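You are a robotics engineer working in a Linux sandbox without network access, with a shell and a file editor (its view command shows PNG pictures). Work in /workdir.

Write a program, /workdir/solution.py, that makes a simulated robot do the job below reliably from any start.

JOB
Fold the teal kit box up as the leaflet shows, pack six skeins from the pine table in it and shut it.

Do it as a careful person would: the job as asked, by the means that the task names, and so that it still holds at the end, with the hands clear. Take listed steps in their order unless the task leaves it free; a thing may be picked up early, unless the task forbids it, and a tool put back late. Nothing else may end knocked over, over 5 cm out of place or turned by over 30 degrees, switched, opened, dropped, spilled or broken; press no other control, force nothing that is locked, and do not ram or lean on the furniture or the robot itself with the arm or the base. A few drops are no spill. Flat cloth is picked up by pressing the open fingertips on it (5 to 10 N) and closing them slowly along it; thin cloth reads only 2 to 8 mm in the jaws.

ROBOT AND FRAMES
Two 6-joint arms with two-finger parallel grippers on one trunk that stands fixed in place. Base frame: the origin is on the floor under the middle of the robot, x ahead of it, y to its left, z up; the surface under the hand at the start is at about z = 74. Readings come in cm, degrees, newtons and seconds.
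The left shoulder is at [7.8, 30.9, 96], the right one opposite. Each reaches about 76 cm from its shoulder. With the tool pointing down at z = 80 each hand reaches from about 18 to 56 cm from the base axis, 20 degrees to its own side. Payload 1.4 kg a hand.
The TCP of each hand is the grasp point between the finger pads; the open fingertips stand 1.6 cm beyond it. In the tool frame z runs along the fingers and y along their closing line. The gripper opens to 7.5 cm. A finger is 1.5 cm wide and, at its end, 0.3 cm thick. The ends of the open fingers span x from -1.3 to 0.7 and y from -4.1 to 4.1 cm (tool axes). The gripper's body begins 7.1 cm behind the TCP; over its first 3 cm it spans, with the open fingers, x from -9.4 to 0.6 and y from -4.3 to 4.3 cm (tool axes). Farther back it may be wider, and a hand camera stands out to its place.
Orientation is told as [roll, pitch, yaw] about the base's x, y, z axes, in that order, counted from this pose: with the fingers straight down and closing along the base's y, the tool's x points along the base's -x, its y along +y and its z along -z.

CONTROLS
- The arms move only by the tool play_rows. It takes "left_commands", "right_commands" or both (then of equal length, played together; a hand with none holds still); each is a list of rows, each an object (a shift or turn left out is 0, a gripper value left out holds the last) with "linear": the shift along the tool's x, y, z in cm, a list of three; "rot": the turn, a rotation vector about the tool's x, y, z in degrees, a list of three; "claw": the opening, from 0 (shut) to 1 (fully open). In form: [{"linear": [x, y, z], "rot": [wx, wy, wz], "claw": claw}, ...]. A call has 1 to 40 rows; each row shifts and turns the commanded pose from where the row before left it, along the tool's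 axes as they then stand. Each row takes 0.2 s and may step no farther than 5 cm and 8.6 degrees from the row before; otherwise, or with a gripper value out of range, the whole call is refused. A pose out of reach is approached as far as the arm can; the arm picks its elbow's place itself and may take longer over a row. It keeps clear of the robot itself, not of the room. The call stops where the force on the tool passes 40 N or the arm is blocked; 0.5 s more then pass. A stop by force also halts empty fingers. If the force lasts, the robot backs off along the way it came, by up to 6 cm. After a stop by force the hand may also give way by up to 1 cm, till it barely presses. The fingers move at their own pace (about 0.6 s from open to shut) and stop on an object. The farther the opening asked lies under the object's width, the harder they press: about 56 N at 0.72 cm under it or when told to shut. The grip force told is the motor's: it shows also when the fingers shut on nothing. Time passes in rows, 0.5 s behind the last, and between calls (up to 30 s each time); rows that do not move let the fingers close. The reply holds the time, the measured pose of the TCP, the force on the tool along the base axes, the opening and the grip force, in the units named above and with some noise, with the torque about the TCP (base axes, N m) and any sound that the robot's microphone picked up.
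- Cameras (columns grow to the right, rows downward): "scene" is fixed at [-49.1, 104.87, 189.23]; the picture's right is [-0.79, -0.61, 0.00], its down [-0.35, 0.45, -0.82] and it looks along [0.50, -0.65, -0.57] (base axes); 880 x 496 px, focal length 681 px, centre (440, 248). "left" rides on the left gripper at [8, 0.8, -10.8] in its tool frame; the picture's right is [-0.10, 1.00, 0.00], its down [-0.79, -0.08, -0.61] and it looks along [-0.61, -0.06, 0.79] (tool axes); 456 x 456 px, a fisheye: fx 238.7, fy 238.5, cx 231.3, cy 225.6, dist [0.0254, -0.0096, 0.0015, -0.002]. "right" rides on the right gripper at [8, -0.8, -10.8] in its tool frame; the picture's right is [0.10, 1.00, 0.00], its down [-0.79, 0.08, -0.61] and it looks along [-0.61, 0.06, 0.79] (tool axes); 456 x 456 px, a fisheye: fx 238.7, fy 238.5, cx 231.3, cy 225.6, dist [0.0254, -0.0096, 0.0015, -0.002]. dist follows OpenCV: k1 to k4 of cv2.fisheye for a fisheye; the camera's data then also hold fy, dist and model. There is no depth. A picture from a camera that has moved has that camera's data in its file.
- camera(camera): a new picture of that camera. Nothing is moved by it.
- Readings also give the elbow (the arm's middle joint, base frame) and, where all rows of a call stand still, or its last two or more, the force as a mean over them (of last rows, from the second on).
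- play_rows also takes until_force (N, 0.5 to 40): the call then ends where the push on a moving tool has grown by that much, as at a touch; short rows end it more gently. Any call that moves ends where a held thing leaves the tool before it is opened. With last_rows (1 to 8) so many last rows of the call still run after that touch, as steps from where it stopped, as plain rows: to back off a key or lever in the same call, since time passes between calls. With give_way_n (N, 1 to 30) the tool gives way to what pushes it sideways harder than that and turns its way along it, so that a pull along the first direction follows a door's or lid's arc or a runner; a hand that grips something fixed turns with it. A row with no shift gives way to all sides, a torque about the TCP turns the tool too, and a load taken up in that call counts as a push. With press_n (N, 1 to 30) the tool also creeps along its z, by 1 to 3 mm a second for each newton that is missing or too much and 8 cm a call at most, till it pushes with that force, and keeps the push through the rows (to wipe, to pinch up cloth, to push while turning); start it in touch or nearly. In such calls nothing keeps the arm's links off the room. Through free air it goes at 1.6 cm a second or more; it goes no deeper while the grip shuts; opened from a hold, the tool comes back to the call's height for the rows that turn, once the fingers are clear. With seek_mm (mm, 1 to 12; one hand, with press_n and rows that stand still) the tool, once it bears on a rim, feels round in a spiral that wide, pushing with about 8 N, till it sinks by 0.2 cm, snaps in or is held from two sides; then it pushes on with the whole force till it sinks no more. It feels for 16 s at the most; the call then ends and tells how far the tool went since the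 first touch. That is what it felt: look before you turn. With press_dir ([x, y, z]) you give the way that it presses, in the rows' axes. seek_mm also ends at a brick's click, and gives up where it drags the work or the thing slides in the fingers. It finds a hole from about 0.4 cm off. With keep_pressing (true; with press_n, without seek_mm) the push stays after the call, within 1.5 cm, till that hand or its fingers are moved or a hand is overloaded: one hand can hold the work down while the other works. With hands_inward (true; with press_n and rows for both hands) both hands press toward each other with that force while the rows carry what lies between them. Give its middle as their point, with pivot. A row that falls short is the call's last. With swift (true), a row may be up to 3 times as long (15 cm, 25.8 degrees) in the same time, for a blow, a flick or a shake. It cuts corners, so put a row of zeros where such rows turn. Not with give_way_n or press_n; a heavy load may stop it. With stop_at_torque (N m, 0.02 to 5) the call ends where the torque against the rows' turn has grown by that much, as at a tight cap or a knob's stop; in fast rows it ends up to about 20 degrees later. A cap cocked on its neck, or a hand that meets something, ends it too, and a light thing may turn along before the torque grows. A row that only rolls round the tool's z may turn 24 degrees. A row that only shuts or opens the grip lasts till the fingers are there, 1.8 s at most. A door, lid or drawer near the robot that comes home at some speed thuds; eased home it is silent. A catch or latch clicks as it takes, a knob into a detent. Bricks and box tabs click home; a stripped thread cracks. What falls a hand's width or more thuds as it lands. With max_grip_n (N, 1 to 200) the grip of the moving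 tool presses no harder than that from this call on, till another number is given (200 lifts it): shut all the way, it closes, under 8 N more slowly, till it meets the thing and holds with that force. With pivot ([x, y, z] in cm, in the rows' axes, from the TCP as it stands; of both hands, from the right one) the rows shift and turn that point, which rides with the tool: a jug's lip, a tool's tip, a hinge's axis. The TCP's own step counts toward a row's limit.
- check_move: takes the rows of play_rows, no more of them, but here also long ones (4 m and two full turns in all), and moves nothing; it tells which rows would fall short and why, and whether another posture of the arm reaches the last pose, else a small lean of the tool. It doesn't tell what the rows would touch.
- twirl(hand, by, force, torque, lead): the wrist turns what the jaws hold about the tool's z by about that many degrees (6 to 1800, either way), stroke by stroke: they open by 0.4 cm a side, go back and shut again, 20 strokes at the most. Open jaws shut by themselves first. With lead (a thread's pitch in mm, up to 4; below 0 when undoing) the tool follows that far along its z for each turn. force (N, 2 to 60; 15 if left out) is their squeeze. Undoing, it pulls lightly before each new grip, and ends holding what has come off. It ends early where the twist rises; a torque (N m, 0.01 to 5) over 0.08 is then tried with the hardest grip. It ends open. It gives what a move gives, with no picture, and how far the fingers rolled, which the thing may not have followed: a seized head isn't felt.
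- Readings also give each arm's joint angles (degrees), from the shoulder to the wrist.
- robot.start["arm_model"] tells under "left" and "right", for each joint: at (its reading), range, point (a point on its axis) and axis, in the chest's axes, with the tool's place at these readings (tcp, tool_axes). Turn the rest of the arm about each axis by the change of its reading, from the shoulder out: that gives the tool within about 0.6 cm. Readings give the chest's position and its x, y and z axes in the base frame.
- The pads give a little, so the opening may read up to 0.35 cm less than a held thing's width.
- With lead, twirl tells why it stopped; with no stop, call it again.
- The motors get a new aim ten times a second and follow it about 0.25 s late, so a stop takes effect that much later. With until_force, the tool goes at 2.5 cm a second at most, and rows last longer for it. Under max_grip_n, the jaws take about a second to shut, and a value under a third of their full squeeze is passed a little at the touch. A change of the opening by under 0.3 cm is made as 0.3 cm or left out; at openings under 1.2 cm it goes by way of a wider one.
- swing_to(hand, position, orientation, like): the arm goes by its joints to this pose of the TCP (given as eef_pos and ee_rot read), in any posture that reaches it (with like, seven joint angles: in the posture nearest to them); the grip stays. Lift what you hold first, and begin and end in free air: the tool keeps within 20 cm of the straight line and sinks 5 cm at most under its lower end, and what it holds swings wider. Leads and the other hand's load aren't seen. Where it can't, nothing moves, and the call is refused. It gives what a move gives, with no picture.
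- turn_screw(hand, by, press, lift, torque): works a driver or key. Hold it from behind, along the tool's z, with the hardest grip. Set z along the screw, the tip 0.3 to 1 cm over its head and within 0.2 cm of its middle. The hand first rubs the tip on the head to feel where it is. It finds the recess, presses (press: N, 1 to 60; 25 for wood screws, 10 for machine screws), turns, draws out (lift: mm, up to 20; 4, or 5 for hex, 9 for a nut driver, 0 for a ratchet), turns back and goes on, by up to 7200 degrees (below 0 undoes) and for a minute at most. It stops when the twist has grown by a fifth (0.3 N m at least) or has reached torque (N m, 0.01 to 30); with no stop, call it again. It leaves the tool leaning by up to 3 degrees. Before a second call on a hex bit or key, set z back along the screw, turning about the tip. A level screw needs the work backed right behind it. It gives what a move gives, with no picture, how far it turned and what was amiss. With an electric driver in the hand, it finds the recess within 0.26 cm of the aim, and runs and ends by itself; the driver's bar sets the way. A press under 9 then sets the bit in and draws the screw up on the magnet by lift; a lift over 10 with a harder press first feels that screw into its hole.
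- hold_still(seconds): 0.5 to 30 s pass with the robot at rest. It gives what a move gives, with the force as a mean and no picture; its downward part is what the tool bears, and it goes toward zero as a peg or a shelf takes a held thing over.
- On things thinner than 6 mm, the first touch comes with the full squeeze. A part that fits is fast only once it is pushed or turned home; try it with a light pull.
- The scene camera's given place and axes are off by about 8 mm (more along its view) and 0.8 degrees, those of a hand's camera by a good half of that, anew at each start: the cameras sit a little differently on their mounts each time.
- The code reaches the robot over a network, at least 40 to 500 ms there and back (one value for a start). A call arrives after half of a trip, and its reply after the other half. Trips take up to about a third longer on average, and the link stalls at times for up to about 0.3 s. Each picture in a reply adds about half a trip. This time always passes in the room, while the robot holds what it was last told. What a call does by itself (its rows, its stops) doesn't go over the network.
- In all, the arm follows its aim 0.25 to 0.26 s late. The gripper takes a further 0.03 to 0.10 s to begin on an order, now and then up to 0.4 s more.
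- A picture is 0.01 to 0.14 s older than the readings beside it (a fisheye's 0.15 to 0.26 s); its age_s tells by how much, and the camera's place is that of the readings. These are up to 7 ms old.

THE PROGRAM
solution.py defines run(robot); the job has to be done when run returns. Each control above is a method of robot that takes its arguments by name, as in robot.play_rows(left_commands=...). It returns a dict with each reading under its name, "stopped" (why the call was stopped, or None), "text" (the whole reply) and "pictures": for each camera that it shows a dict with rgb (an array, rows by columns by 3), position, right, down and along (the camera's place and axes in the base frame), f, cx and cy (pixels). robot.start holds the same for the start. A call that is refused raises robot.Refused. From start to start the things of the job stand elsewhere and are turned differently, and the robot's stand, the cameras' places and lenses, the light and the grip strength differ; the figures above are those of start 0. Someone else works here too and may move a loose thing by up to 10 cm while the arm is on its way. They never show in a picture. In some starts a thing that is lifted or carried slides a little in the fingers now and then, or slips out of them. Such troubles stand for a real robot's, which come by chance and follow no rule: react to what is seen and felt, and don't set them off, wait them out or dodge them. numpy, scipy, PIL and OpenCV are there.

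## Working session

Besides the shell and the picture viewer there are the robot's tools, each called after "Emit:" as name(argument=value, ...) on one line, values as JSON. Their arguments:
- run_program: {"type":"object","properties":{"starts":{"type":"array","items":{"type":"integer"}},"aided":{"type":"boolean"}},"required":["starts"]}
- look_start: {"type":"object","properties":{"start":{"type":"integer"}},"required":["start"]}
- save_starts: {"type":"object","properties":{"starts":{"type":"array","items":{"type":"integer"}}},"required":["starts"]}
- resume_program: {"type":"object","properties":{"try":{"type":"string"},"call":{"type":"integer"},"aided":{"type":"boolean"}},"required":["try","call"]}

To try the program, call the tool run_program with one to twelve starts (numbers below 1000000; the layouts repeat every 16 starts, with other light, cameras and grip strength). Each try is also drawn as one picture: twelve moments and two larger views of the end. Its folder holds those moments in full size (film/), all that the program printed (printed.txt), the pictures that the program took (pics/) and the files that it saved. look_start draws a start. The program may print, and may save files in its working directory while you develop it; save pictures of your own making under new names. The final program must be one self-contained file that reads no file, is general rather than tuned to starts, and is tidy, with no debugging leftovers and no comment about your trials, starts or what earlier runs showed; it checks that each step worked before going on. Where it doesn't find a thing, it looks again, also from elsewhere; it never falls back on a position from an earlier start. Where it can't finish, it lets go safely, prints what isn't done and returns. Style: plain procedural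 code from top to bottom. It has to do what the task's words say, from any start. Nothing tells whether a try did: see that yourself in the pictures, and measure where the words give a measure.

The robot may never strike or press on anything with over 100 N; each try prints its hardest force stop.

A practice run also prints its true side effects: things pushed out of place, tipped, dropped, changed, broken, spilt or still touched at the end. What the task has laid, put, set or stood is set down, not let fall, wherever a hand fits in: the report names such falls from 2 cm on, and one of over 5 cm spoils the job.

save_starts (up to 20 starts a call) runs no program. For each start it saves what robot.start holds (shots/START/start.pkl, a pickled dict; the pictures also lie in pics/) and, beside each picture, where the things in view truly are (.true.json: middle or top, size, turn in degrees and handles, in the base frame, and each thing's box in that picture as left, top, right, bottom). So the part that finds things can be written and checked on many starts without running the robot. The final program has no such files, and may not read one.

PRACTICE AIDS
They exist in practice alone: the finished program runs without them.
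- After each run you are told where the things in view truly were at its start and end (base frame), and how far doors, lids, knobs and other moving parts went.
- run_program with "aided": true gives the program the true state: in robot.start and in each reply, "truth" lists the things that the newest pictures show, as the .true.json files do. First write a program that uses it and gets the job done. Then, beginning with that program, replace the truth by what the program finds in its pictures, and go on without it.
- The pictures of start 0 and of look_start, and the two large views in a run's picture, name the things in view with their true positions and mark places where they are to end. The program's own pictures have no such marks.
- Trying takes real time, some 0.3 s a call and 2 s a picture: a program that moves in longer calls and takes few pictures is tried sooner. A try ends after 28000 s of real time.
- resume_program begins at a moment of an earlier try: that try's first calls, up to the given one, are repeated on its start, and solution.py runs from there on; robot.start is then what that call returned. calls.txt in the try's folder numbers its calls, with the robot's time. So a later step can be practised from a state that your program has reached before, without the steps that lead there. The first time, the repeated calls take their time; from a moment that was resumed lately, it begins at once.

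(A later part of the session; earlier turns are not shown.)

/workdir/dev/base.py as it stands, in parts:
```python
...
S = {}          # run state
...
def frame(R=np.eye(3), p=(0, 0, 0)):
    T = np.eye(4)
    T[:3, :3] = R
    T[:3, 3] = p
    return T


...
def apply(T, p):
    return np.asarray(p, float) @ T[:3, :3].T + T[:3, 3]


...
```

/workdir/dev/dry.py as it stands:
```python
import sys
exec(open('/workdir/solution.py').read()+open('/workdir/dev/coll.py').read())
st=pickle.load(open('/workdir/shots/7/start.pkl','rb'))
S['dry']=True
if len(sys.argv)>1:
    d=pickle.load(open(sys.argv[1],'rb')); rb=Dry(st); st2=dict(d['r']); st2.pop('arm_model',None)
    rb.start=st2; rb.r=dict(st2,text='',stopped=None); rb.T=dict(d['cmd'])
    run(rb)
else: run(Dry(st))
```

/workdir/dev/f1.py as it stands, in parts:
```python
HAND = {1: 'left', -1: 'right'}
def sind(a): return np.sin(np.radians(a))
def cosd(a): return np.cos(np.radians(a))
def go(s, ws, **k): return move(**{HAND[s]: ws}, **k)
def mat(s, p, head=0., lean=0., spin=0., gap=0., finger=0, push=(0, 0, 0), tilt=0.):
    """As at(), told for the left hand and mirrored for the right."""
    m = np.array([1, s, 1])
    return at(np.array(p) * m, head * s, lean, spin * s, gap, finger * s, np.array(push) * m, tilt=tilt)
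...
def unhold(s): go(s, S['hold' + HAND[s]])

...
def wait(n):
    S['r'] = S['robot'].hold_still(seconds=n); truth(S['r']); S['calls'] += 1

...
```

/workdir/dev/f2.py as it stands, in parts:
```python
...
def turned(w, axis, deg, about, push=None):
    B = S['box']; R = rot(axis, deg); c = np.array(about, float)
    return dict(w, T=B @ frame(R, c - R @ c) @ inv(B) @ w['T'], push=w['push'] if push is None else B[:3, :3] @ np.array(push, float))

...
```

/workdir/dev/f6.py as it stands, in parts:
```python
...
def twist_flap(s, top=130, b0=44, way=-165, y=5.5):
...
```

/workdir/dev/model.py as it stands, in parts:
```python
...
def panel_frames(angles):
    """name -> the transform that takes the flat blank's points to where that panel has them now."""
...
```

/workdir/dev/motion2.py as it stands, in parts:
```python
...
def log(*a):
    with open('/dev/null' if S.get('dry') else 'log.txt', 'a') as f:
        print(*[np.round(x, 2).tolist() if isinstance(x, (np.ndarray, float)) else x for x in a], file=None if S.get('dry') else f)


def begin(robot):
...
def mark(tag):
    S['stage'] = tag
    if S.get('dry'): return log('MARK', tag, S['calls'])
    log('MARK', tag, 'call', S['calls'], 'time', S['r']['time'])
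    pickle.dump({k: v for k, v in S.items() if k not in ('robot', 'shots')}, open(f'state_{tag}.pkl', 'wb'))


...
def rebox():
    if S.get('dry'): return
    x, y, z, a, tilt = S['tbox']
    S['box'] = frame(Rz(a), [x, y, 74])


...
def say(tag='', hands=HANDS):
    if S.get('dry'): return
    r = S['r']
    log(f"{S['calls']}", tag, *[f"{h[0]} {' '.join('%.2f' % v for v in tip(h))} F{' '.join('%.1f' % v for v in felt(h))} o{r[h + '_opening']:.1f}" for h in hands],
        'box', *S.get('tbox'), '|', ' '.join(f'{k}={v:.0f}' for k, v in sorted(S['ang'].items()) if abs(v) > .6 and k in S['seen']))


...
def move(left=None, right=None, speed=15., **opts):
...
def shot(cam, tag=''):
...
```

View /workdir/runs/047_start7/film.png

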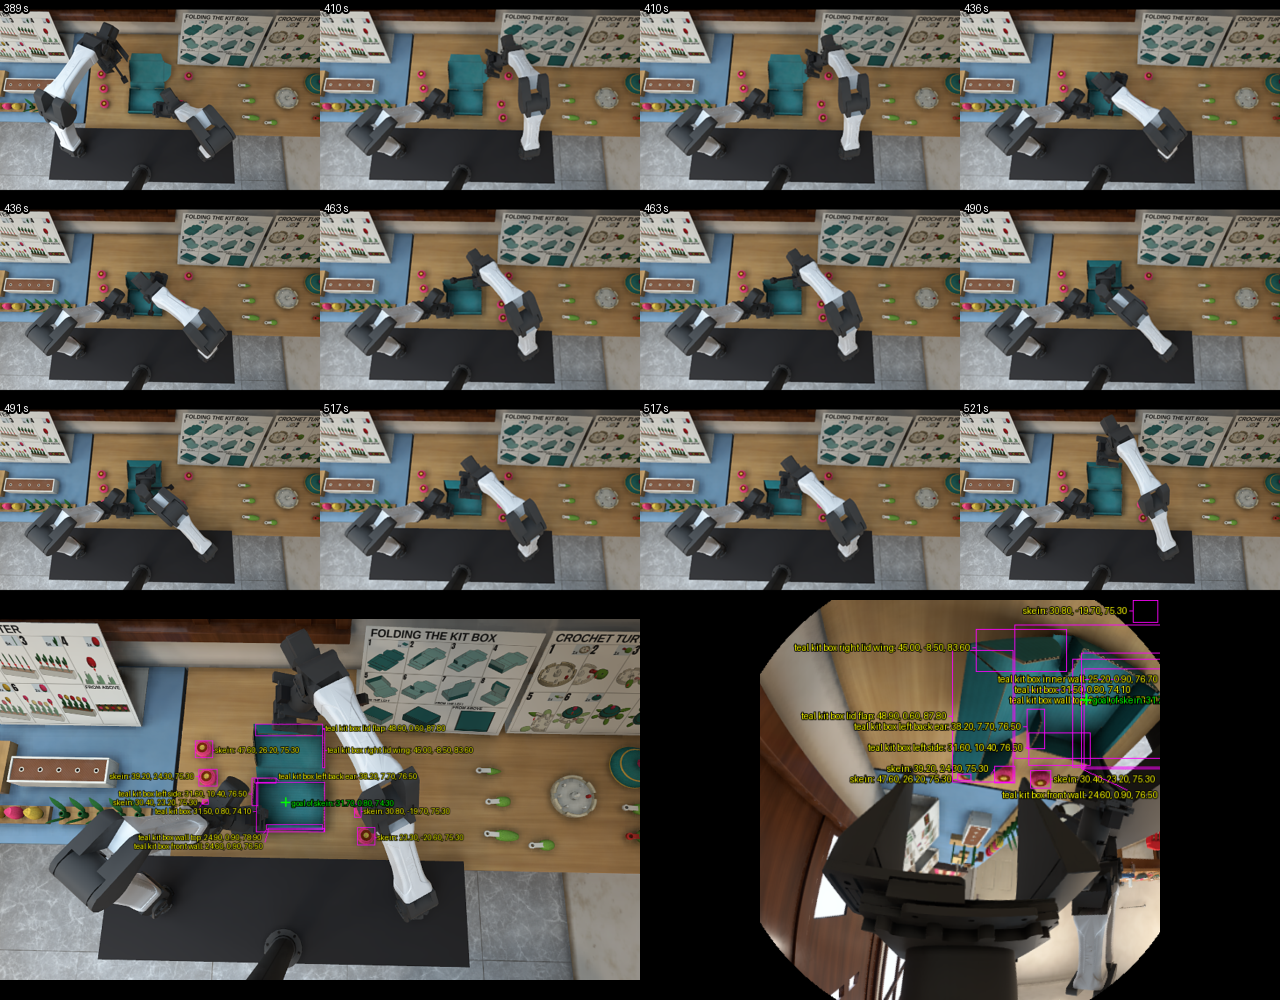

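```bash
cd /workdir/dev
cat > e10.py <<'E'

def close_lid(s, b0=46, y=3):
    H = [HAND[s]]
    def k(D, u, gap, f=0):
        b = min(D, 90); F = panel_frames(dict(back=b, lid=D - b))['lid']
        p = apply(F, [24.4 - u, y, 0])
        return mat(s, p, -90, 15, 0, gap, 1, f * np.array([-sind(D), 0, cosd(D)]))
    t = lambda x, z: mat(s, [x, y, z], -90, 15, 0, 5, 1)
    x, z = 6.9 + 17.5 * cosd(b0) + 1.5, 17.5 * sind(b0)
    go(s, [t(x, z + 5), t(x + .3, z - 1.8)])
    go(s, [k(b0 + 6, 2.2, 5), k(70, 2, 5), k(90, 2, 5)], speed=10); say(90, H)
    for D, g in ((105, 5), (120, 3), (135, 0), (145, 0)):
        go(s, k(D, 2, g, .5), speed=6); say(D, H)
    shot('scene'); shot(HAND[-s])
    unhold(-s); go(-s, mat(-s, [-12, 22, 12], -90, 30, 90, 4)); say('let go', H); mark('ajar')
    for D, f in ((155, 1), (162, 2), (170, 2), (180, 3), (180, 8)):
        go(s, k(D, 2, 0, f), speed=4); say(D, H); shot(HAND[-s])
    wait(6); say('down', H)
    go(s, k(170, 2, 0), speed=3); say('up', H)
    go(s, k(130, 2, 0), speed=5); say('up', H); wait(5); say('rest', H); shot(HAND[-s]); shot(H[0])

def run(robot):
    begin(robot); rebox()
    close_lid(-1); mark('closed')
E
./mk.sh f1.py f2.py f4.py f5.py f6.py e10.py; python3 dry.py /workdir/runs/047_start7/state_nipped.pkl | cut -c1-200 | tail -20
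```

```text
resumed /workdir/runs/047_start7/state_nipped.pkl
UNREACHABLE 257 right [18.06, -3.0, 17.59] [32.0, 66.0, 14.0, 88.0, 77.0, -57.0] 20.11
TIGHT 258 hands 4.2 j5/finger
TIGHT 259 hands 3.8 j5/finger
TIGHT 260 hands 3.6 j5/finger
TIGHT 261 hands 3.3 j5/finger
TIGHT 262 hands 3.4 j5/finger
TIGHT 265 hands -0.4 finger/finger
TIGHT 266 hands 1.1 finger/finger platl 0.7 cam
MARK ajar 266
TIGHT 267 platl 4.0 finger
TIGHT 269 platl 4.0 finger
TIGHT 271 platl 4.0 finger
TIGHT 273 platl 4.0 finger
TIGHT 275 platl 4.0 finger
TIGHT 278 platl 4.0 finger
TIGHT 279 platl 4.0 finger
MARK closed 282
```

Emit:
resume_program(try="047_start7", call=256, aided=true)

```text
start 7: the program ran to its end; ended at 534 s after 10 calls; force stops 0; side effects: kit box lid is still touched; kit box flap is still touched; picture: runs/048_start7/film.png
truly, at the start (base frame, cm): teal kit box middle [38.8, 3.0, 74.1], turned -88.0 degrees; skein middle [23.3, -20.6, 75.3], turned -82.0 degrees; teal kit box inside top [39.0, 3.0, 74.3], turned -88.0 degrees; skein middle [47.6, 26.2, 75.3], turned -132.0 degrees; skein middle [30.4, 23.2, 75.3], turned -168.0 degrees; skein middle [47.4, -24.0, 75.3], turned 50.0 degrees; skein middle [39.3, 24.1, 75.3], turned -139.0 degrees; skein middle [30.8, -19.7, 75.3], turned -31.0 degrees; teal kit box right front ear middle [29.7, -9.3, 74.1], turned to -0.0 degrees (shut 90.0, open 0.0); teal kit box right side middle [39.2, -9.0, 74.1], turned to 0.0 degrees (shut 90.0, open 0.0); teal kit box left side middle [38.5, 15.0, 74.1], turned to 0.0 degrees (shut 90.0, open 0.0); teal kit box left front ear middle [29.0, 14.7, 74.1], turned to -0.0 degrees (shut 90.0, open 0.0); teal kit box front wall middle [29.5, 2.7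, 74.1], turned to -0.0 degrees (shut 90.0, open 0.0); teal kit box wall top middle [26.8, 2.7, 74.1], turned to -0.0 degrees (shut 90.0, open 0.0); teal kit box inner wall middle [24.2, 2.6, 74.1], turned to -0.0 degrees (shut 90.0, open 0.0); teal kit box right back ear middle [48.4, -8.7, 74.1], turned to 0.0 degrees (shut 90.0, open 0.0)
truly, at the end (base frame, cm): teal kit box middle [31.1, 0.7, 74.1], turned -92.0 degrees; skein middle [23.3, -20.6, 75.3], turned -82.0 degrees; teal kit box inside top [31.3, 0.7, 74.3], turned -92.0 degrees; skein middle [47.6, 26.2, 75.3], turned -132.0 degrees; skein middle [30.4, 23.2, 75.3], turned -168.0 degrees; skein middle [47.4, -24.0, 75.3], turned 50.0 degrees; skein middle [39.2, 24.3, 75.3], turned -138.0 degrees; skein middle [30.8, -19.7, 75.3], turned -31.0 degrees; teal kit box lid flap middle [33.3, 0.6, 88.7], turned to 169.0 degrees (shut 90.0, open 0.0); teal kit box lid middle [35.4, 0.6, 84.8], turned to 22.6 degrees (shut 90.0, open 0.0); teal kit box right lid wing middle [33.4, -8.5, 84.3], turned to 91.6 degrees (shut 90.0, open 0.0); teal kit box left lid wing middle [34.0, 9.7, 84.3], turned to 94.7 degrees (shut 90.0, open 0.0); teal kit box wall top middle [24.5, 0.9, 78.9], turned to 80.1 degrees (shut 90.0, open 0.0); teal kit box right back ear middle [37.4, -6.6, 76.5], turned to 90.1 degrees (shut 90.0, open 0.0); teal kit box back wall middle [38.0, 0.5, 76.5], turned to 90.5 degrees (shut 90.0, open 0.0); teal kit box right side middle [30.8, -9.0, 76.5], turned to 89.0 degrees (shut 90.0, open 0.0)
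truly, parts that move: teal kit box right front ear turns from 90 (shut) to 0 (open) degrees: -0 at the start, -0 to -0 on the way, -0 at the end; teal kit box right side turns from 90 (shut) to 0 (open) degrees: 0 at the start, 0 to 89.1 on the way, 89 at the end; teal kit box left side turns from 90 (shut) to 0 (open) degrees: 0 at the start, 0 to 90.7 on the way, 90 at the end; teal kit box left front ear turns from 90 (shut) to 0 (open) degrees: -0 at the start, -0 to 89.8 on the way, 89.6 at the end; teal kit box front wall turns from 90 (shut) to 0 (open) degrees: -0 at the start, -0 to 90.4 on the way, 89.5 at the end; teal kit box wall top turns from 90 (shut) to 0 (open) degrees: -0 at the start, -0 to 80.3 on the way, 80.1 at the end; teal kit box inner wall turns from 90 (shut) to 0 (open) degrees: -0 at the start, -0 to 100.3 on the way, 98.9 at the end; teal kit box right back ear turns from 90 (shut) to 0 (open) degrees: 0 at the start, 0 to 90.1 on the way, 90.1 at the end
```

```bash
cd /workdir/dev; cat > last.sh <<'E'
#!/bin/bash
d=$(ls -d /workdir/runs/* | sort -V | tail -1); echo $d; cat $d/log.txt | sed -E "s/ ?($2)[LR]?=-?[0-9]+//g" | cut -c1-${1:-230}
E
./last.sh 250 'bear|fear|front|inner|rim|side'
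```

```text
/workdir/runs/048_start7
resumed /workdir/runs/047_start7/state_nipped.pkl
UNREACHABLE 257 right [18.06, -3.0, 17.59] [32.0, 66.0, 14.0, 88.0, 77.0, -56.0] 15.89
258 90 r 7.11 -2.80 15.62 F-0.5 -0.5 1.0 o5.0 box 31.5 0.8 74.2 -1.0 0 | back=87 flap=102 lid=5 wingR=92
259 105 r 4.71 -2.79 15.58 F-1.4 -0.6 1.1 o5.0 box 31.5 0.8 74.2 -1.0 1 | back=91 flap=102 lid=11 wingL=95 wingR=92
260 120 r 2.60 -2.88 14.80 F-1.8 0.2 -0.9 o2.9 box 31.1 0.7 74.2 -2.0 0 | back=91 flap=118 lid=21 wingL=95 wingR=92
261 135 r 2.18 -2.85 14.91 F-2.4 2.7 -8.4 o0.7 box 31.1 0.7 74.1 -2.0 0 | back=90 flap=168 lid=20 wingL=95 wingR=92
262 145 r 1.75 -2.82 14.69 F-2.5 4.0 -12.7 o0.6 box 31.1 0.7 74.1 -2.0 0 | back=91 flap=169 lid=23 wingL=95 wingR=92
TEXT ["left hand out of reach, approached as far as the arm can: row 9 (row 9: the arm would meet the robot's body; short by 0.8 cm and 4.0 degrees)"]
STOPPED None
```

```bash
cd /workdir/dev; cat > e10.py <<'E'

def close_lid(s, b0=46, y=4):
    H = [HAND[s]]
    def k(D, u, f=0):
        b = min(D, 90); F = panel_frames(dict(back=b, lid=D - b))['lid']
        p = apply(F, [24.4 - u, y, -.3])
        return mat(s, p, -90, 20, 0, 0, 0, f * np.array([-sind(D), 0, cosd(D)]))
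    t = lambda x, z: turned(mat(s, [x, y, z], -90, 25, 0, 0, 0), [0, 1, 0], -5, [x, 0, z])
    x, z = 6.9 + 17.5 * cosd(b0) + 1.5, 17.5 * sind(b0)
    go(s, [t(x + 1, z + 5), t(x + 1, z + 5), t(x + 1, z - 1.8)])
    go(s, [k(b0 + 6, 2.2), k(70, 2), k(90, 2)], speed=10); say(90, H)
    for D in (105, 120, 135):
        go(s, k(D, 2, .5), speed=6); say(D, H)
    shot('scene'); shot(HAND[-s])
    unhold(-s); go(-s, mat(-s, [-4, 24, 10], -90, 40, 0, 4)); say('let go', H); mark('ajar')
    for D, f in ((145, 1), (155, 1), (162, 2), (170, 2), (180, 3), (180, 8)):
        go(s, k(D, 2, f), speed=4); say(D, H); shot(HAND[-s])
    wait(6); say('down', H)
    go(s, k(170, 2), speed=3); say('up', H)
    go(s, k(130, 2), speed=5); say('up', H); wait(5); say('rest', H); shot(HAND[-s]); shot(H[0])

def run(robot):
    begin(robot); rebox()
    close_lid(-1); mark('closed')
E
./mk.sh f1.py f2.py f4.py f5.py f6.py e10.py; python3 dry.py /workdir/runs/047_start7/state_nipped.pkl | cut -c1-200 | tail -20
```

```text
resumed /workdir/runs/047_start7/state_nipped.pkl
TIGHT 264 hands 1.5 finger/finger
TIGHT 265 hands 4.4 finger/finger
MARK ajar 265
MARK closed 283
```

Emit:
resume_program(try="047_start7", call=256, aided=true)

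```text
start 7: the program ran to its end; ended at 557 s after 27 calls; force stops 0; side effects: none; picture: runs/049_start7/film.png
truly, at the start (base frame, cm): teal kit box middle [38.8, 3.0, 74.1], turned -88.0 degrees; skein middle [23.3, -20.6, 75.3], turned -82.0 degrees; teal kit box inside top [39.0, 3.0, 74.3], turned -88.0 degrees; skein middle [47.6, 26.2, 75.3], turned -132.0 degrees; skein middle [30.4, 23.2, 75.3], turned -168.0 degrees; skein middle [47.4, -24.0, 75.3], turned 50.0 degrees; skein middle [39.3, 24.1, 75.3], turned -139.0 degrees; skein middle [30.8, -19.7, 75.3], turned -31.0 degrees; teal kit box right front ear middle [29.7, -9.3, 74.1], turned to -0.0 degrees (shut 90.0, open 0.0); teal kit box right side middle [39.2, -9.0, 74.1], turned to 0.0 degrees (shut 90.0, open 0.0); teal kit box left side middle [38.5, 15.0, 74.1], turned to 0.0 degrees (shut 90.0, open 0.0); teal kit box left front ear middle [29.0, 14.7, 74.1], turned to -0.0 degrees (shut 90.0, open 0.0); teal kit box front wall middle [29.5, 2.7, 74.1], turned to -0.0 degrees (shut 90.0, open 0.0); teal kit box wall top middle [26.8, 2.7, 74.1], turned to -0.0 degrees (shut 90.0, open 0.0); teal kit box inner wall middle [24.2, 2.6, 74.1], turned to -0.0 degrees (shut 90.0, open 0.0); teal kit box right back ear middle [48.4, -8.7, 74.1], turned to 0.0 degrees (shut 90.0, open 0.0)
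truly, at the end (base frame, cm): teal kit box middle [16.7, 11.1, 74.1], turned -122.0 degrees; skein middle [23.3, -20.6, 75.3], turned -82.0 degrees; teal kit box inside top [16.8, 11.0, 74.3], turned -122.0 degrees; skein middle [47.6, 26.2, 75.3], turned -132.0 degrees; skein middle [30.4, 23.2, 75.3], turned -168.0 degrees; skein middle [47.4, -24.0, 75.3], turned 50.0 degrees; skein middle [39.2, 24.3, 75.3], turned -138.0 degrees; skein middle [30.8, -19.7, 75.3], turned -31.0 degrees; teal kit box lid flap middle [28.3, 3.8, 89.6], turned to 102.1 degrees (shut 90.0, open 0.0); teal kit box lid middle [27.6, 4.3, 83.4], turned to 16.8 degrees (shut 90.0, open 0.0); teal kit box right lid wing middle [21.5, -2.7, 84.4], turned to 91.6 degrees (shut 90.0, open 0.0); teal kit box left side middle [21.8, 19.3, 76.5], turned to 90.1 degrees (shut 90.0, open 0.0); teal kit box left lid wing middle [31.1, 12.7, 84.4], turned to 94.7 degrees (shut 90.0, open 0.0); teal kit box left back ear middle [26.0, 13.5, 76.5], turned to 88.5 degrees (shut 90.0, open 0.0); leaf pair middle [27.5, 41.8, 79.5], turned 0.0 degrees; teal kit box back wall middle [23.9, 6.6, 75.9], turned to 47.7 degrees (shut 90.0, open 0.0)
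truly, parts that move: teal kit box right front ear turns from 90 (shut) to 0 (open) degrees: -0 at the start, -0 to -0 on the way, -0 at the end; teal kit box right side turns from 90 (shut) to 0 (open) degrees: 0 at the start, 0 to 89 on the way, 89 at the end; teal kit box left side turns from 90 (shut) to 0 (open) degrees: 0 at the start, 0 to 90.1 on the way, 90.1 at the end; teal kit box left front ear turns from 90 (shut) to 0 (open) degrees: -0 at the start, -0 to -0 on the way, -0 at the end; teal kit box front wall turns from 90 (shut) to 0 (open) degrees: -0 at the start, -0 to 89.6 on the way, 89.5 at the end; teal kit box wall top turns from 90 (shut) to 0 (open) degrees: -0 at the start, -0 to 80.3 on the way, 80.1 at the end; teal kit box inner wall turns from 90 (shut) to 0 (open) degrees: -0 at the start, -0 to 100.2 on the way, 98.9 at the end; teal kit box right back ear turns from 90 (shut) to 0 (open) degrees: 0 at the start, 0 to 89.6 on the way, 88 at the end
```

```bash
cd /workdir/dev; ./last.sh 250 'bear|fear|front|inner|rim|side'
```

```text
/workdir/runs/049_start7
resumed /workdir/runs/047_start7/state_nipped.pkl
258 90 r 7.75 -4.05 15.76 F-0.3 0.0 -0.6 o0.0 box 31.5 0.8 74.2 -1.0 0 | back=86 flap=102 lid=5 wingR=92
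259 105 r 5.01 -4.02 15.52 F-1.0 -0.1 -0.2 o0.0 box 31.5 0.8 74.2 -1.0 0 | back=91 flap=102 lid=11 wingL=95 wingR=92
260 120 r 2.72 -3.88 14.63 F-1.3 0.0 -0.7 o0.0 box 31.5 0.8 74.2 -1.0 0 | back=91 flap=102 lid=24 wingL=95 wingR=92
261 135 r 0.32 -3.86 13.21 F-1.1 -0.0 -1.2 o0.0 box 31.5 0.8 74.2 -1.0 0 | back=91 flap=103 lid=40 wingL=95 wingR=92
265 let go r 0.05 -4.11 13.06 F-0.8 0.2 -0.9 o0.0 box 27.6 1.9 74.1 -26.0 0 | back=81 flap=102 lid=25 wingL=95 wingR=92
MARK ajar call 265 time 533.5
266 145 r -2.08 -4.44 11.17 F-0.3 0.0 0.5 o0.0 box 26.0 2.4 74.1 -29.0 0 | back=83 flap=102 lid=26 wingL=95 wingR=92
268 155 r -2.97 -4.43 9.73 F-0.2 0.2 -0.5 o0.0 box 25.4 2.8 74.1 -30.0 0 | back=85 flap=102 lid=27 wingL=95 wingR=92
270 162 r -3.51 -4.56 8.40 F-0.1 0.6 -2.8 o0.0 box 25.0 3.0 74.1 -30.0 0 | back=86 flap=102 lid=27 wingL=95 wingR=92
272 170 r -3.82 -4.52 6.84 F-0.1 0.2 -2.0 o0.0 box 24.5 3.3 74.1 -31.0 0 | back=89 flap=102 lid=28 wingR=92
274 180 r -4.10 -4.61 4.99 F0.1 0.3 -2.7 o0.0 box 23.5 3.8 74.1 -31.0 0 | back=88 flap=102 lid=29 wingR=92
276 180 r -5.08 -5.89 3.62 F-0.1 -0.2 -0.1 o0.0 box 22.8 3.9 74.1 -33.0 0 | back=90 flap=102 lid=29 wingL=95 wingR=92
278 down r -5.11 -5.91 3.61 F-0.1 -0.3 0.2 o0.0 box 22.8 3.9 74.1 -33.0 0 | back=90 flap=102 lid=29 wingL=95 wingR=92
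279 up r -3.44 -4.33 7.23 F-0.1 0.5 -0.1 o0.0 box 17.2 10.7 74.1 -31.0 0 | back=61 flap=102 lid=20 wingL=95 wingR=92
280 up r 0.31 -4.20 13.47 F-0.2 -0.3 0.9 o0.0 box 16.7 11.1 74.1 -32.0 0 | back=48 flap=102 lid=17 wingL=95 wingR=92
281 rest r 0.33 -4.21 13.49 F-0.2 -0.3 0.7 o0.0 box 16.7 11.1 74.1 -32.0 0 | back=48 flap=102 lid=17 wingL=95 wingR=92
MARK closed call 283 time 556.8
```

```bash
cd /workdir/dev; cat > e10.py <<'E'

def close_lid(s, b0=46, y=1):
    H = [HAND[s]]
    def k(D, u, f=0):
        b = min(D, 90); F = panel_frames(dict(back=b, lid=D - b))['lid']
        p = apply(F, [24.4 - u, y, -.3])
        return mat(s, p, -90, 25, np.interp(D, [60, 120], [0, 70]), 0, 0, f * np.array([-sind(D), 0, cosd(D)]))
    t = lambda x, z: turned(mat(s, [x, y, z], -90, 30, 0, 0, 0), [0, 1, 0], -5, [x, 0, z])
    x, z = 6.9 + 17.5 * cosd(b0) + 1.5, 17.5 * sind(b0)
    go(s, [t(x + 1, z + 5), t(x + 1, z + 5), t(x + 1, z - 1.8)])
    go(s, [k(b0 + 6, 2.2), k(70, 2), k(90, 2)], speed=10); say(90, H)
    for D in (105, 120, 135, 145, 152, 158):
        go(s, k(D, 2, 1), speed=6); say(D, H)
    shot('scene'); shot(HAND[-s]); mark('ajar')
    w = lambda d, gap: mat(-s, [-6.5, 7.8 + d * sind(36), 2.7 + d * cosd(36)], -90, 36, 0, gap)
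    go(-s, [w(0, 0), w(0, 1.8), w(0, 1.8), w(5, 1.8), mat(-s, [-4, 22, 8], -90, 40, 0, 4)], speed=8); say('let go', H)
    for D, f in ((165, 2), (172, 2), (180, 3), (180, 8)):
        go(s, k(D, 2, f), speed=4); say(D, H); shot(HAND[-s])
    wait(6); say('down', H)
    go(s, k(170, 2), speed=3); say('up', H)
    go(s, mat(s, [-3, y, 16], -90, 25, 70), speed=5); say('up', H); wait(5); say('rest', H); shot(HAND[-s]); shot(H[0])

def run(robot):
    begin(robot); rebox()
    close_lid(-1); mark('closed')
E
./mk.sh f1.py f2.py f4.py f5.py f6.py e10.py; python3 dry.py /workdir/runs/047_start7/state_nipped.pkl | cut -c1-200 | tail -20
```

```text
resumed /workdir/runs/047_start7/state_nipped.pkl
UNREACHABLE 257 right [21.56, -1.0, 17.59] [28.0, 67.0, 14.0, 80.0, 66.0, -59.0] 0.51
TIGHT 264 platr 3.8 cam
MARK ajar 266
TIGHT 267 platr 3.8 cam
TIGHT 268 platr 2.5 cam
TIGHT 270 platr 1.7 cam
TIGHT 272 platr 1.2 cam
TIGHT 274 platr 0.8 cam
TIGHT 277 platr 1.0 cam
TIGHT 278 platr 2.8 cam
MARK closed 281
```

Emit:
resume_program(try="047_start7", call=256, aided=true)

```text
start 7: the program ran to its end; ended at 558 s after 25 calls; force stops 0; side effects: none; picture: runs/050_start7/film.png
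truly, at the start (base frame, cm): teal kit box middle [38.8, 3.0, 74.1], turned -88.0 degrees; skein middle [23.3, -20.6, 75.3], turned -82.0 degrees; teal kit box inside top [39.0, 3.0, 74.3], turned -88.0 degrees; skein middle [47.6, 26.2, 75.3], turned -132.0 degrees; skein middle [30.4, 23.2, 75.3], turned -168.0 degrees; skein middle [47.4, -24.0, 75.3], turned 50.0 degrees; skein middle [39.3, 24.1, 75.3], turned -139.0 degrees; skein middle [30.8, -19.7, 75.3], turned -31.0 degrees; teal kit box right front ear middle [29.7, -9.3, 74.1], turned to -0.0 degrees (shut 90.0, open 0.0); teal kit box right side middle [39.2, -9.0, 74.1], turned to 0.0 degrees (shut 90.0, open 0.0); teal kit box left side middle [38.5, 15.0, 74.1], turned to 0.0 degrees (shut 90.0, open 0.0); teal kit box left front ear middle [29.0, 14.7, 74.1], turned to -0.0 degrees (shut 90.0, open 0.0); teal kit box front wall middle [29.5, 2.7, 74.1], turned to -0.0 degrees (shut 90.0, open 0.0); teal kit box wall top middle [26.8, 2.7, 74.1], turned to -0.0 degrees (shut 90.0, open 0.0); teal kit box inner wall middle [24.2, 2.6, 74.1], turned to -0.0 degrees (shut 90.0, open 0.0); teal kit box right back ear middle [48.4, -8.7, 74.1], turned to 0.0 degrees (shut 90.0, open 0.0)
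truly, at the end (base frame, cm): teal kit box middle [26.0, 0.2, 74.1], turned -108.0 degrees; skein middle [23.3, -20.6, 75.3], turned -82.0 degrees; teal kit box inside top [26.2, 0.1, 74.3], turned -108.0 degrees; skein middle [47.6, 26.2, 75.3], turned -132.0 degrees; skein middle [30.4, 23.2, 75.3], turned -168.0 degrees; skein middle [47.4, -24.0, 75.3], turned 50.0 degrees; skein middle [39.2, 24.3, 75.3], turned -138.0 degrees; skein middle [30.8, -19.7, 75.3], turned -31.0 degrees; teal kit box lid flap middle [30.1, -1.1, 89.1], turned to 101.6 degrees (shut 90.0, open 0.0); teal kit box lid middle [33.5, -2.2, 84.0], turned to 55.4 degrees (shut 90.0, open 0.0); teal kit box right lid wing middle [29.1, -10.4, 83.7], turned to 91.5 degrees (shut 90.0, open 0.0); teal kit box left lid wing middle [34.6, 6.9, 83.7], turned to 94.7 degrees (shut 90.0, open 0.0); teal kit box wall top middle [19.7, 2.2, 78.9], turned to 80.1 degrees (shut 90.0, open 0.0); teal kit box left side middle [29.0, 9.4, 76.5], turned to 90.0 degrees (shut 90.0, open 0.0); teal kit box back wall middle [34.0, -2.4, 76.0], turned to 51.8 degrees (shut 90.0, open 0.0); teal kit box right back ear middle [30.2, -8.5, 76.5], turned to 88.1 degrees (shut 90.0, open 0.0)
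truly, parts that move: teal kit box right front ear turns from 90 (shut) to 0 (open) degrees: -0 at the start, -0 to -0 on the way, -0 at the end; teal kit box right side turns from 90 (shut) to 0 (open) degrees: 0 at the start, 0 to 89.6 on the way, 89.6 at the end; teal kit box left side turns from 90 (shut) to 0 (open) degrees: 0 at the start, 0 to 90.1 on the way, 90 at the end; teal kit box left front ear turns from 90 (shut) to 0 (open) degrees: -0 at the start, -0 to 89.6 on the way, 89.6 at the end; teal kit box front wall turns from 90 (shut) to 0 (open) degrees: -0 at the start, -0 to 90.5 on the way, 89.5 at the end; teal kit box wall top turns from 90 (shut) to 0 (open) degrees: -0 at the start, -0 to 80.3 on the way, 80.1 at the end; teal kit box inner wall turns from 90 (shut) to 0 (open) degrees: -0 at the start, -0 to 100.2 on the way, 98.9 at the end; teal kit box right back ear turns from 90 (shut) to 0 (open) degrees: 0 at the start, 0 to 90 on the way, 88.1 at the end
```

```bash
cd /workdir/dev; ./last.sh 250 'bear|fear|front|inner|rim|side'
```

```text
/workdir/runs/050_start7
resumed /workdir/runs/047_start7/state_nipped.pkl
258 90 r 7.66 -1.26 15.47 F-0.3 0.7 -1.2 o0.0 box 31.5 0.8 74.2 -1.0 0 | back=87 flap=102 lid=6 wingL=95 wingR=92
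259 105 r 4.82 -1.26 15.27 F-0.9 1.8 -3.0 o0.0 box 31.5 0.8 74.3 -1.0 1 | back=91 flap=102 lid=14 wingL=95 wingR=92
260 120 r 2.23 -0.94 14.36 F-1.1 0.6 -1.3 o0.0 box 31.5 0.8 74.3 -1.0 1 | back=91 flap=102 lid=28 wingL=95 wingR=92
261 135 r -0.10 -1.05 12.92 F-1.2 1.0 -3.1 o0.0 box 31.4 0.8 74.2 -1.0 0 | back=91 flap=104 lid=43 wingL=95 wingR=92
262 145 r -0.83 -0.87 11.90 F-1.6 2.1 -5.9 o0.0 box 31.4 0.8 74.2 -1.0 0 | back=91 flap=110 lid=49 wingL=95 wingR=92
263 152 r -0.72 -0.31 11.23 F-2.3 1.9 -7.0 o0.0 box 31.4 0.8 74.1 -1.0 0 | back=90 flap=116 lid=52 wingL=95 wingR=92
264 158 r -0.29 0.33 10.66 F-3.1 1.1 -6.9 o0.0 box 31.4 0.8 74.1 -1.0 0 | back=90 flap=119 lid=52 wingL=95 wingR=92
MARK ajar call 266 time 532.4
267 let go r -2.07 -0.64 9.91 F-1.5 0.9 -4.3 o0.0 box 28.3 0.4 74.1 -16.0 0 | back=90 flap=102 lid=51 wingL=95 wingR=92
268 165 r -3.44 -1.12 7.95 F-0.7 0.6 -3.7 o0.0 box 27.9 -0.1 74.1 -17.0 0 | back=90 flap=102 lid=67 wingL=95 wingR=92
270 172 r -3.76 -1.16 6.62 F-0.4 1.3 -4.9 o0.0 box 27.9 -0.1 74.1 -17.0 0 | back=90 flap=102 lid=76 wingR=92
272 180 r -3.93 -1.25 4.92 F-0.3 1.3 -6.0 o0.0 box 27.9 -0.2 74.1 -17.0 0 | back=90 flap=102 lid=90 wingR=92
274 180 r -4.08 -1.76 4.37 F-0.3 0.8 -8.0 o0.0 box 27.8 -0.6 74.1 -17.0 0 | back=90 flap=102 lid=93 wingR=92
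276 down r -4.10 -1.75 4.38 F-0.2 0.7 -7.7 o0.0 box 27.8 -0.6 74.1 -17.0 0 | back=90 flap=102 lid=93 wingR=92
277 up r -3.48 -1.31 7.24 F-0.2 1.7 -2.2 o0.0 box 27.5 -0.4 74.1 -17.0 0 | back=86 flap=102 lid=78 wingL=95 wingR=92
278 up r -2.93 -1.19 16.09 F-0.1 1.2 -2.2 o0.0 box 26.0 0.2 74.1 -18.0 0 | back=52 flap=102 lid=55 wingL=95 wingR=92
279 rest r -2.90 -1.18 16.13 F-0.1 1.4 -2.7 o0.0 box 26.0 0.2 74.1 -18.0 0 | back=52 flap=102 lid=55 wingL=95 wingR=92
MARK closed call 281 time 557.1
```

```bash
cd /workdir/dev
cat > e11.py <<'E'

def corner(s, D, phi, u, r, y=1., side=20, f=None, gap=None, lam=None):
    b = min(D - 5, 88); F = panel_frames(dict(back=b, lid=D - b, flap=phi))
    p1 = apply(F['lid'], [24.4 - u, y, -.15]); p2 = apply(F['flap'], [24.4 + r, y, -.05])
    d = p1 - p2
    lam = np.degrees(np.arctan2(d[2], d[0])) if lam is None else lam
    f = max(0, .146 * np.radians(phi - 57) / r * 100) if f is None else f
    push = f * F['flap'][:3, 2] + (1 + f * max(0, -cosd(phi))) * F['lid'][:3, 2]
    return turned(mat(s, p1, -90, side, 0, np.linalg.norm(d) if gap is None else gap, 1), [0, 1, 0], -lam, p1, push)

def tuck(s, b0=44, y=1.):
    H = [HAND[s]]
    t = lambda x, z, lean: turned(mat(s, [x, y, z], -90, 25, 0, 7.5, 1), [0, 1, 0], -lean, [x, 0, z])
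    x, z = 6.9 + 17.5 * cosd(b0) + 1.5, 17.5 * sind(b0)
    go(s, [t(x - 3, z + 9, 10), t(x, z + 5, 5), t(x + .3, z - 1.8, 5)])
    k = lambda D, lam, u, gap: corner(s, D, 57, u, 2.4, y, 25, 0, gap, lam)
    go(s, [k(b0 + 6, 5, 2.2, 7.5), k(70, 0, 1.8, 7.5), k(90, -10, 1.4, 7.5), k(115, -22, .9, 7.5)], speed=10); say('up', H)
    go(s, k(115, -22, .9, 3.1), speed=5); say('over', H); shot(H[0], 'over')
    go(s, corner(s, 115, 85, 2.0, 2.4, y, 25), speed=4); say('85', H)
    go(s, corner(s, 115, 98, 2.8, 2.4, y, 25), speed=4); say('98', H); mark('bent')
    w = lambda d, gap: mat(-s, [-6.5, 7.8 + d * sind(36), 2.7 + d * cosd(36)], -90, 36, 0, gap)
    go(-s, [w(0, 0), w(0, 1.8), w(0, 1.8), w(5, 1.8), mat(-s, [-4, 17, 8], -90, 45, 0, 1.8)], speed=8); say('let go', H)
    v = lambda x, y_, z, f=0: mat(-s, [x, y_, z], -115, 50, 0, 0, 0, (-f, 0, 0))
    go(-s, [v(10, 16, 7), v(10, 1, 3)], speed=12); go(-s, v(7.3, 0, 2.8, 1), speed=4); say('behind'); shot(HAND[-s]); mark('behind')
    for D, phi, u, r, f in ((130, 100, 3.2, 2.4, 2), (145, 102, 4, 2.4, 3), (157, 104, 4.5, 2.4, 4), (165, 104, 4.5, 2.1, 4), (171, 98, 4.5, 1.3, 4)):
        move(**{HAND[s]: corner(s, D, phi, u, r, y, 25), HAND[-s]: v(7.3, 0, 2.8, f)}, speed=5); say(D)
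    shot('scene'); shot(H[0])
    move(**{HAND[s]: corner(s, 171, 90, 4, 1.3, y, 25, 0, 7.5, 0), HAND[-s]: v(7.3, 0, 2.8, 1)}, speed=5); say('open')
    p = lambda z, f: mat(s, [-3.5, y, z], -90, 25, 0, 7.5, 1, (0, 0, -f))
    go(s, [p(6, 2), p(5, 6)], speed=4); say('home'); wait(6); say('home')
    go(s, [p(5, 0), p(6, 0)], speed=3); say('up'); go(s, p(14, 0)); say('up')
    go(-s, [v(10, 1, 3), v(10, 16, 9)]); say('free'); wait(10); say('10 s'); shot(H[0]); shot(HAND[-s]); wait(30); say('40 s')

def run(robot):
    begin(robot); rebox()
    twist_flap(-1, 95, way=-165); rebox(); mark('flap55')
    tuck(-1); mark('closed')
E
./mk.sh f1.py f2.py f4.py f5.py f6.py e11.py; python3 dry.py /workdir/runs/047_start7/state_wingR.pkl | cut -c1-200 | tail -20
```

```text
MARK flap55 240
TIGHT 245 hands 4.3 j5/finger
TIGHT 246 hands 4.5 j5/finger
MARK bent 246
UNREACHABLE 248 left [10.0, 16.0, 7.0] [5.0, 46.0, 84.0, 73.0, 44.0, -118.0] 2.8
TIGHT 248 hands 2.3 body/finger
TIGHT 249 hands 0.8 finger/finger
MARK behind 250
TIGHT 251 hands 0.9 finger/finger
TIGHT 252 hands 1.0 body/finger
TIGHT 253 hands 1.2 body/finger
TIGHT 254 hands 1.8 body/finger
TIGHT 255 hands 0.4 finger/finger
TIGHT 258 hands 1.2 body/finger platr 4.3 finger
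TIGHT 259 hands 3.8 body/finger platr 1.5 finger
TIGHT 261 platr 2.1 finger
TIGHT 262 platr 2.7 finger
UNREACHABLE 263 left [10.0, 16.0, 9.0] [5.0, 44.0, 83.0, 76.0, 44.0, -118.0] 2.8
TIGHT 263 platr 3.9 finger
MARK closed 267
```

```bash
cd /workdir/dev; python3 - <<'E'
s=open('e11.py').read()
s=s.replace("def tuck(s, b0=44, y=1.):","def tuck(s, b0=44, y=3.):")
s=s.replace("""    go(s, [k(b0 + 6, 5, 2.2, 7.5), k(70, 0, 1.8, 7.5), k(90, -10, 1.4, 7.5), k(115, -22, .9, 7.5)], speed=10); say('up', H)
""","""    go(s, [k(b0 + 6, 5, 2.2, 7.5), k(70, 0, 1.8, 7.5), k(90, -10, 1.4, 7.5)], speed=10)
    S['box'] = frame(p=[36, 0, 74])
    move(**{HAND[s]: k(115, -22, .9, 7.5), HAND[-s]: mat(-s, [-6.5, 7.8, 2.7], -90, 36, 0, 0, 0, (0, 0, -2))}, speed=5); rebox(); go(s, k(115, -22, .9, 7.5)); say('up', H)
""")
s=s.replace("mat(-s, [x, y_, z], -115, 50, 0, 0, 0, (-f, 0, 0))","mat(-s, [x, y_ + 1.5, z], -90, 58, 0, 0, 0, (-f, 0, 0)) if 0 else turned(mat(-s, [x, y_ + 1.5, z], -90, 58, 0, 0, 0, (-f, 0, 0)), [0, 0, 1], 18 * s, [x, -s * (y_ + 1.5), z])")
open('e11.py','w').write(s)
E
./mk.sh f1.py f2.py f4.py f5.py f6.py e11.py; python3 dry.py /workdir/runs/047_start7/state_wingR.pkl | cut -c1-200 | tail -20
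```

```text
resumed /workdir/runs/047_start7/state_wingR.pkl
MARK flap55 240
MARK bent 248
UNREACHABLE 250 left [10.0, 17.5, 7.0] [0.0, 56.0, 70.0, 80.0, 36.0, -118.0] 3.47
TIGHT 251 hands 4.4 finger/finger
MARK behind 252
TIGHT 253 hands 4.4 finger/finger
TIGHT 254 hands 4.2 finger/finger
TIGHT 255 hands 4.1 finger/finger
TIGHT 256 hands 4.2 finger/finger
TIGHT 257 hands 3.1 finger/finger
TIGHT 260 hands 3.6 finger/finger
UNREACHABLE 265 left [10.0, 17.5, 9.0] [0.0, 55.0, 68.0, 83.0, 36.0, -118.0] 3.47
MARK closed 269
```

```bash
cd /workdir/dev; sed -i 's/v(10, 16, 7)/v(10, 12, 8)/; s/v(10, 16, 9)/v(10, 12, 9)/; s/18 \* s/14 * s/' e11.py; ./mk.sh f1.py f2.py f4.py f5.py f6.py e11.py; python3 dry.py /workdir/runs/047_start7/state_wingR.pkl | grep -v TIGHT
```

```text
resumed /workdir/runs/047_start7/state_wingR.pkl
MARK flap55 240
MARK bent 248
MARK behind 252
MARK closed 269
```

Emit:
resume_program(try="047_start7", call=229, aided=true)

```text
start 7: the program ran to its end; ended at 576 s after 40 calls; force stops 0; side effects: kit box lid is still touched; picture: runs/051_start7/film.png
truly, at the start (base frame, cm): teal kit box middle [38.8, 3.0, 74.1], turned -88.0 degrees; skein middle [23.3, -20.6, 75.3], turned -82.0 degrees; teal kit box inside top [39.0, 3.0, 74.3], turned -88.0 degrees; skein middle [47.6, 26.2, 75.3], turned -132.0 degrees; skein middle [30.4, 23.2, 75.3], turned -168.0 degrees; skein middle [47.4, -24.0, 75.3], turned 50.0 degrees; skein middle [39.3, 24.1, 75.3], turned -139.0 degrees; skein middle [30.8, -19.7, 75.3], turned -31.0 degrees; teal kit box right front ear middle [29.7, -9.3, 74.1], turned to -0.0 degrees (shut 90.0, open 0.0); teal kit box right side middle [39.2, -9.0, 74.1], turned to 0.0 degrees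 (shut 90.0, open 0.0); teal kit box left side middle [38.5, 15.0, 74.1], turned to 0.0 degrees (shut 90.0, open 0.0); teal kit box left front ear middle [29.0, 14.7, 74.1], turned to -0.0 degrees (shut 90.0, open 0.0); teal kit box front wall middle [29.5, 2.7, 74.1], turned to -0.0 degrees (shut 90.0, open 0.0); teal kit box wall top middle [26.8, 2.7, 74.1], turned to -0.0 degrees (shut 90.0, open 0.0); teal kit box inner wall middle [24.2, 2.6, 74.1], turned to -0.0 degrees (shut 90.0, open 0.0); teal kit box right back ear middle [48.4, -8.7, 74.1], turned to 0.0 degrees (shut 90.0, open 0.0)
truly, at the end (base frame, cm): teal kit box middle [25.8, 0.8, 74.2], turned -107.0 degrees; skein middle [47.6, 26.2, 75.3], turned -132.0 degrees; skein middle [30.4, 23.2, 75.3], turned -168.0 degrees; skein middle [47.4, -24.0, 75.3], turned 50.0 degrees; skein middle [39.2, 24.3, 75.3], turned -138.0 degrees; skein middle [30.8, -19.7, 75.3], turned -31.0 degrees; teal kit box lid flap middle [29.1, -0.2, 90.9], turned to 45.8 degrees (shut 90.0, open 0.0); teal kit box right lid wing middle [28.4, -9.6, 83.8], turned to 91.5 degrees (shut 90.0, open 0.0); teal kit box lid middle [32.8, -1.4, 84.1], turned to 53.9 degrees (shut 90.0, open 0.0); teal kit box left lid wing middle [33.8, 7.8, 83.8], turned to 94.6 degrees (shut 90.0, open 0.0); teal kit box right back ear middle [30.0, -7.9, 76.5], turned to 88.1 degrees (shut 90.0, open 0.0); teal kit box right side middle [22.9, -8.4, 76.5], turned to 89.0 degrees (shut 90.0, open 0.0); teal kit box wall top middle [19.5, 2.8, 78.9], turned to 81.6 degrees (shut 90.0, open 0.0); teal kit box back wall middle [33.7, -1.6, 76.1], turned to 55.9 degrees (shut 90.0, open 0.0); teal kit box left back ear middle [34.2, 5.6,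 76.5], turned to 88.2 degrees (shut 90.0, open 0.0); teal kit box inner wall middle [19.9, 2.7, 76.6], turned to 97.4 degrees (shut 90.0, open 0.0)
truly, parts that move: teal kit box right front ear turns from 90 (shut) to 0 (open) degrees: -0 at the start, -0 to 89.6 on the way, 89.6 at the end; teal kit box right side turns from 90 (shut) to 0 (open) degrees: 0 at the start, 0 to 89.1 on the way, 89 at the end; teal kit box left side turns from 90 (shut) to 0 (open) degrees: 0 at the start, 0 to 90.7 on the way, 89.4 at the end; teal kit box left front ear turns from 90 (shut) to 0 (open) degrees: -0 at the start, -0 to 90 on the way, 89.6 at the end; teal kit box front wall turns from 90 (shut) to 0 (open) degrees: -0 at the start, -0 to 90.5 on the way, 89.4 at the end; teal kit box wall top turns from 90 (shut) to 0 (open) degrees: -0 at the start, -0 to 81.6 on the way, 81.6 at the end; teal kit box inner wall turns from 90 (shut) to 0 (open) degrees: -0 at the start, -0 to 100.3 on the way, 97.4 at the end; teal kit box right back ear turns from 90 (shut) to 0 (open) degrees: 0 at the start, 0 to 90 on the way, 88.1 at the end
```

```bash
cd /workdir/dev; ./last.sh 250 'bear|fear|front|inner|rim|side'
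```

```text
/workdir/runs/051_start7
resumed /workdir/runs/047_start7/state_wingR.pkl
232 up r 7.39 -5.54 19.15 F-0.1 0.0 0.4 o5.0 box 31.4 0.7 74.2 -1.0 0 | back=85 lid=6 wingR=92
234 pinch r 7.21 -5.60 19.24 F-0.4 -0.0 0.3 o0.2 box 31.4 0.7 74.2 -1.0 0 | back=85 lid=6 wingR=92
236 top r 19.58 -5.62 12.12 F-0.4 -0.0 0.9 o0.2 box 31.4 0.7 74.1 -1.0 0 | back=36 flap=94 lid=2 wingR=92
238 rest r 19.42 -5.34 13.83 F-0.0 -0.2 -0.1 o0.2 box 31.5 0.8 74.2 0.0 0 | back=43 flap=54 lid=1 wingR=92
239 free r 18.36 -5.49 19.40 F-0.6 -0.5 2.4 o3.0 box 31.5 0.8 74.2 0.0 0 | back=43 flap=54 wingR=92
MARK flap55 call 240 time 494.3
244 up r 2.79 -2.98 15.33 F-1.6 -0.2 -0.8 o7.5 box 34.0 0.0 74.2 -3.0 0 | back=90 flap=54 lid=21 wingR=92
245 over r 2.10 -3.17 15.89 F-0.4 0.9 -1.9 o3.1 box 34.0 0.0 74.2 -3.0 0 | back=90 flap=55 lid=24 wingR=92
247 85 r 2.32 -3.09 14.78 F1.0 0.7 -5.8 o3.6 box 34.1 0.1 74.1 -3.0 0 | back=91 flap=75 lid=25 wingL=95 wingR=92
248 98 r 2.77 -3.21 13.71 F1.5 0.4 -4.7 o3.6 box 34.1 0.1 74.1 -3.0 0 | back=90 flap=93 lid=26 wingL=95 wingR=92
MARK bent call 248 time 504.8
249 let go r 2.79 -3.13 13.75 F1.5 0.3 -5.2 o3.6 box 34.1 0.2 74.1 -3.0 0 | back=90 flap=92 lid=26 wingL=95 wingR=92
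251 behind l 7.01 1.85 2.87 F-0.7 -1.6 -1.5 o0.0 r 2.67 -3.31 13.72 F1.7 0.7 -5.1 o3.6 box 33.9 0.0 74.1 -1.0 0 | back=90 flap=91 lid=27 wingL=95 wingR=92
MARK behind call 252 time 512.9
253 130 l 6.81 1.67 2.79 F-1.9 -0.3 -0.4 o0.0 r 0.68 -3.47 12.12 F2.9 0.7 -5.4 o3.9 box 33.8 -0.2 74.1 0.0 0 | back=90 flap=93 lid=42 wingL=95 wingR=92
254 145 l 6.58 1.70 2.74 F-2.6 -0.2 -0.0 o0.0 r -0.36 -3.63 10.05 F4.6 1.3 -5.6 o4.6 box 33.8 -0.3 74.1 1.0 0 | back=90 flap=91 lid=56 wingL=95 wingR=92
255 157 l 6.44 1.73 2.75 F-3.4 -0.3 -0.1 o0.0 r -1.00 -3.83 7.95 F4.4 0.4 -0.9 o5.0 box 33.8 -0.4 74.1 3.0 0 | back=90 flap=88 lid=71 wingR=92
256 165 l 6.45 1.73 2.75 F-3.4 -0.3 -0.1 o0.0 r -1.21 -3.78 8.01 F7.8 2.2 -4.6 o4.7 box 33.8 -0.4 74.1 3.0 0 | back=90 flap=91 lid=72 wingR=92
257 171 l 7.24 2.03 2.69 F-4.5 -1.5 -1.0 o0.0 r -0.29 -3.58 7.70 F10.4 3.9 -9.0 o4.7 box 34.2 -0.2 74.1 3.0 0 | back=86 flap=91 lid=77 wingR=92
260 open l 6.14 1.76 2.64 F0.2 -0.1 0.8 o0.0 r -1.22 -3.00 6.71 F-0.5 -0.1 -0.8 o7.5 box 32.7 0.0 74.1 2.0 0 | back=90 flap=54 lid=77 wingR=92
261 home l 6.14 1.75 2.65 F0.2 -0.0 0.8 o0.0 r -3.30 -3.44 5.49 F1.1 1.5 -9.1 o7.5 box 31.3 -0.5 74.1 -2.0 0 | back=90 flap=31 lid=86 wingR=92
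262 home l 6.14 1.72 2.67 F0.2 0.0 0.8 o0.0 r -3.27 -3.46 5.45 F0.8 1.2 -8.2 o7.5 box 31.3 -0.5 74.1 -2.0 0 | back=90 flap=27 lid=86 wingR=92
263 up l 6.14 1.72 2.67 F0.2 0.0 0.8 o0.0 r -3.13 -3.31 6.32 F-0.6 0.1 1.1 o7.5 box 31.2 -0.4 74.1 -2.0 0 | back=90 flap=42 lid=82 wingR=92
264 up l 6.14 1.71 2.67 F0.2 0.1 0.8 o0.0 r -3.11 -3.32 14.32 F-0.2 0.4 0.3 o7.5 box 25.8 0.8 74.2 -17.0 0 | back=56 flap=46 lid=54 wingL=95 wingR=92
265 free l 9.63 13.65 8.92 F0.2 -0.4 -0.6 o0.0 r -3.11 -3.30 14.33 F-0.2 0.3 0.4 o7.5 box 25.8 0.8 74.2 -17.0 0 | back=56 flap=46 lid=54 wingL=95 wingR=92
266 10 s l 9.73 13.64 9.03 F0.3 -0.5 -0.9 o0.0 r -3.08 -3.23 14.40 F-0.1 0.4 -0.1 o7.5 box 25.8 0.8 74.2 -17.0 0 | back=56 flap=46 lid=54 wingL=95 wingR=92
269 40 s l 9.83 13.66 9.20 F0.4 -0.8 -1.1 o0.0 r -3.07 -3.14 14.55 F0.2 0.7 -1.1 o7.5 box 25.8 0.8 74.2 -17.0 0 | back=56 flap=46 lid=54 wingL=95 wingR=92
MARK closed call 269 time 575.6
```

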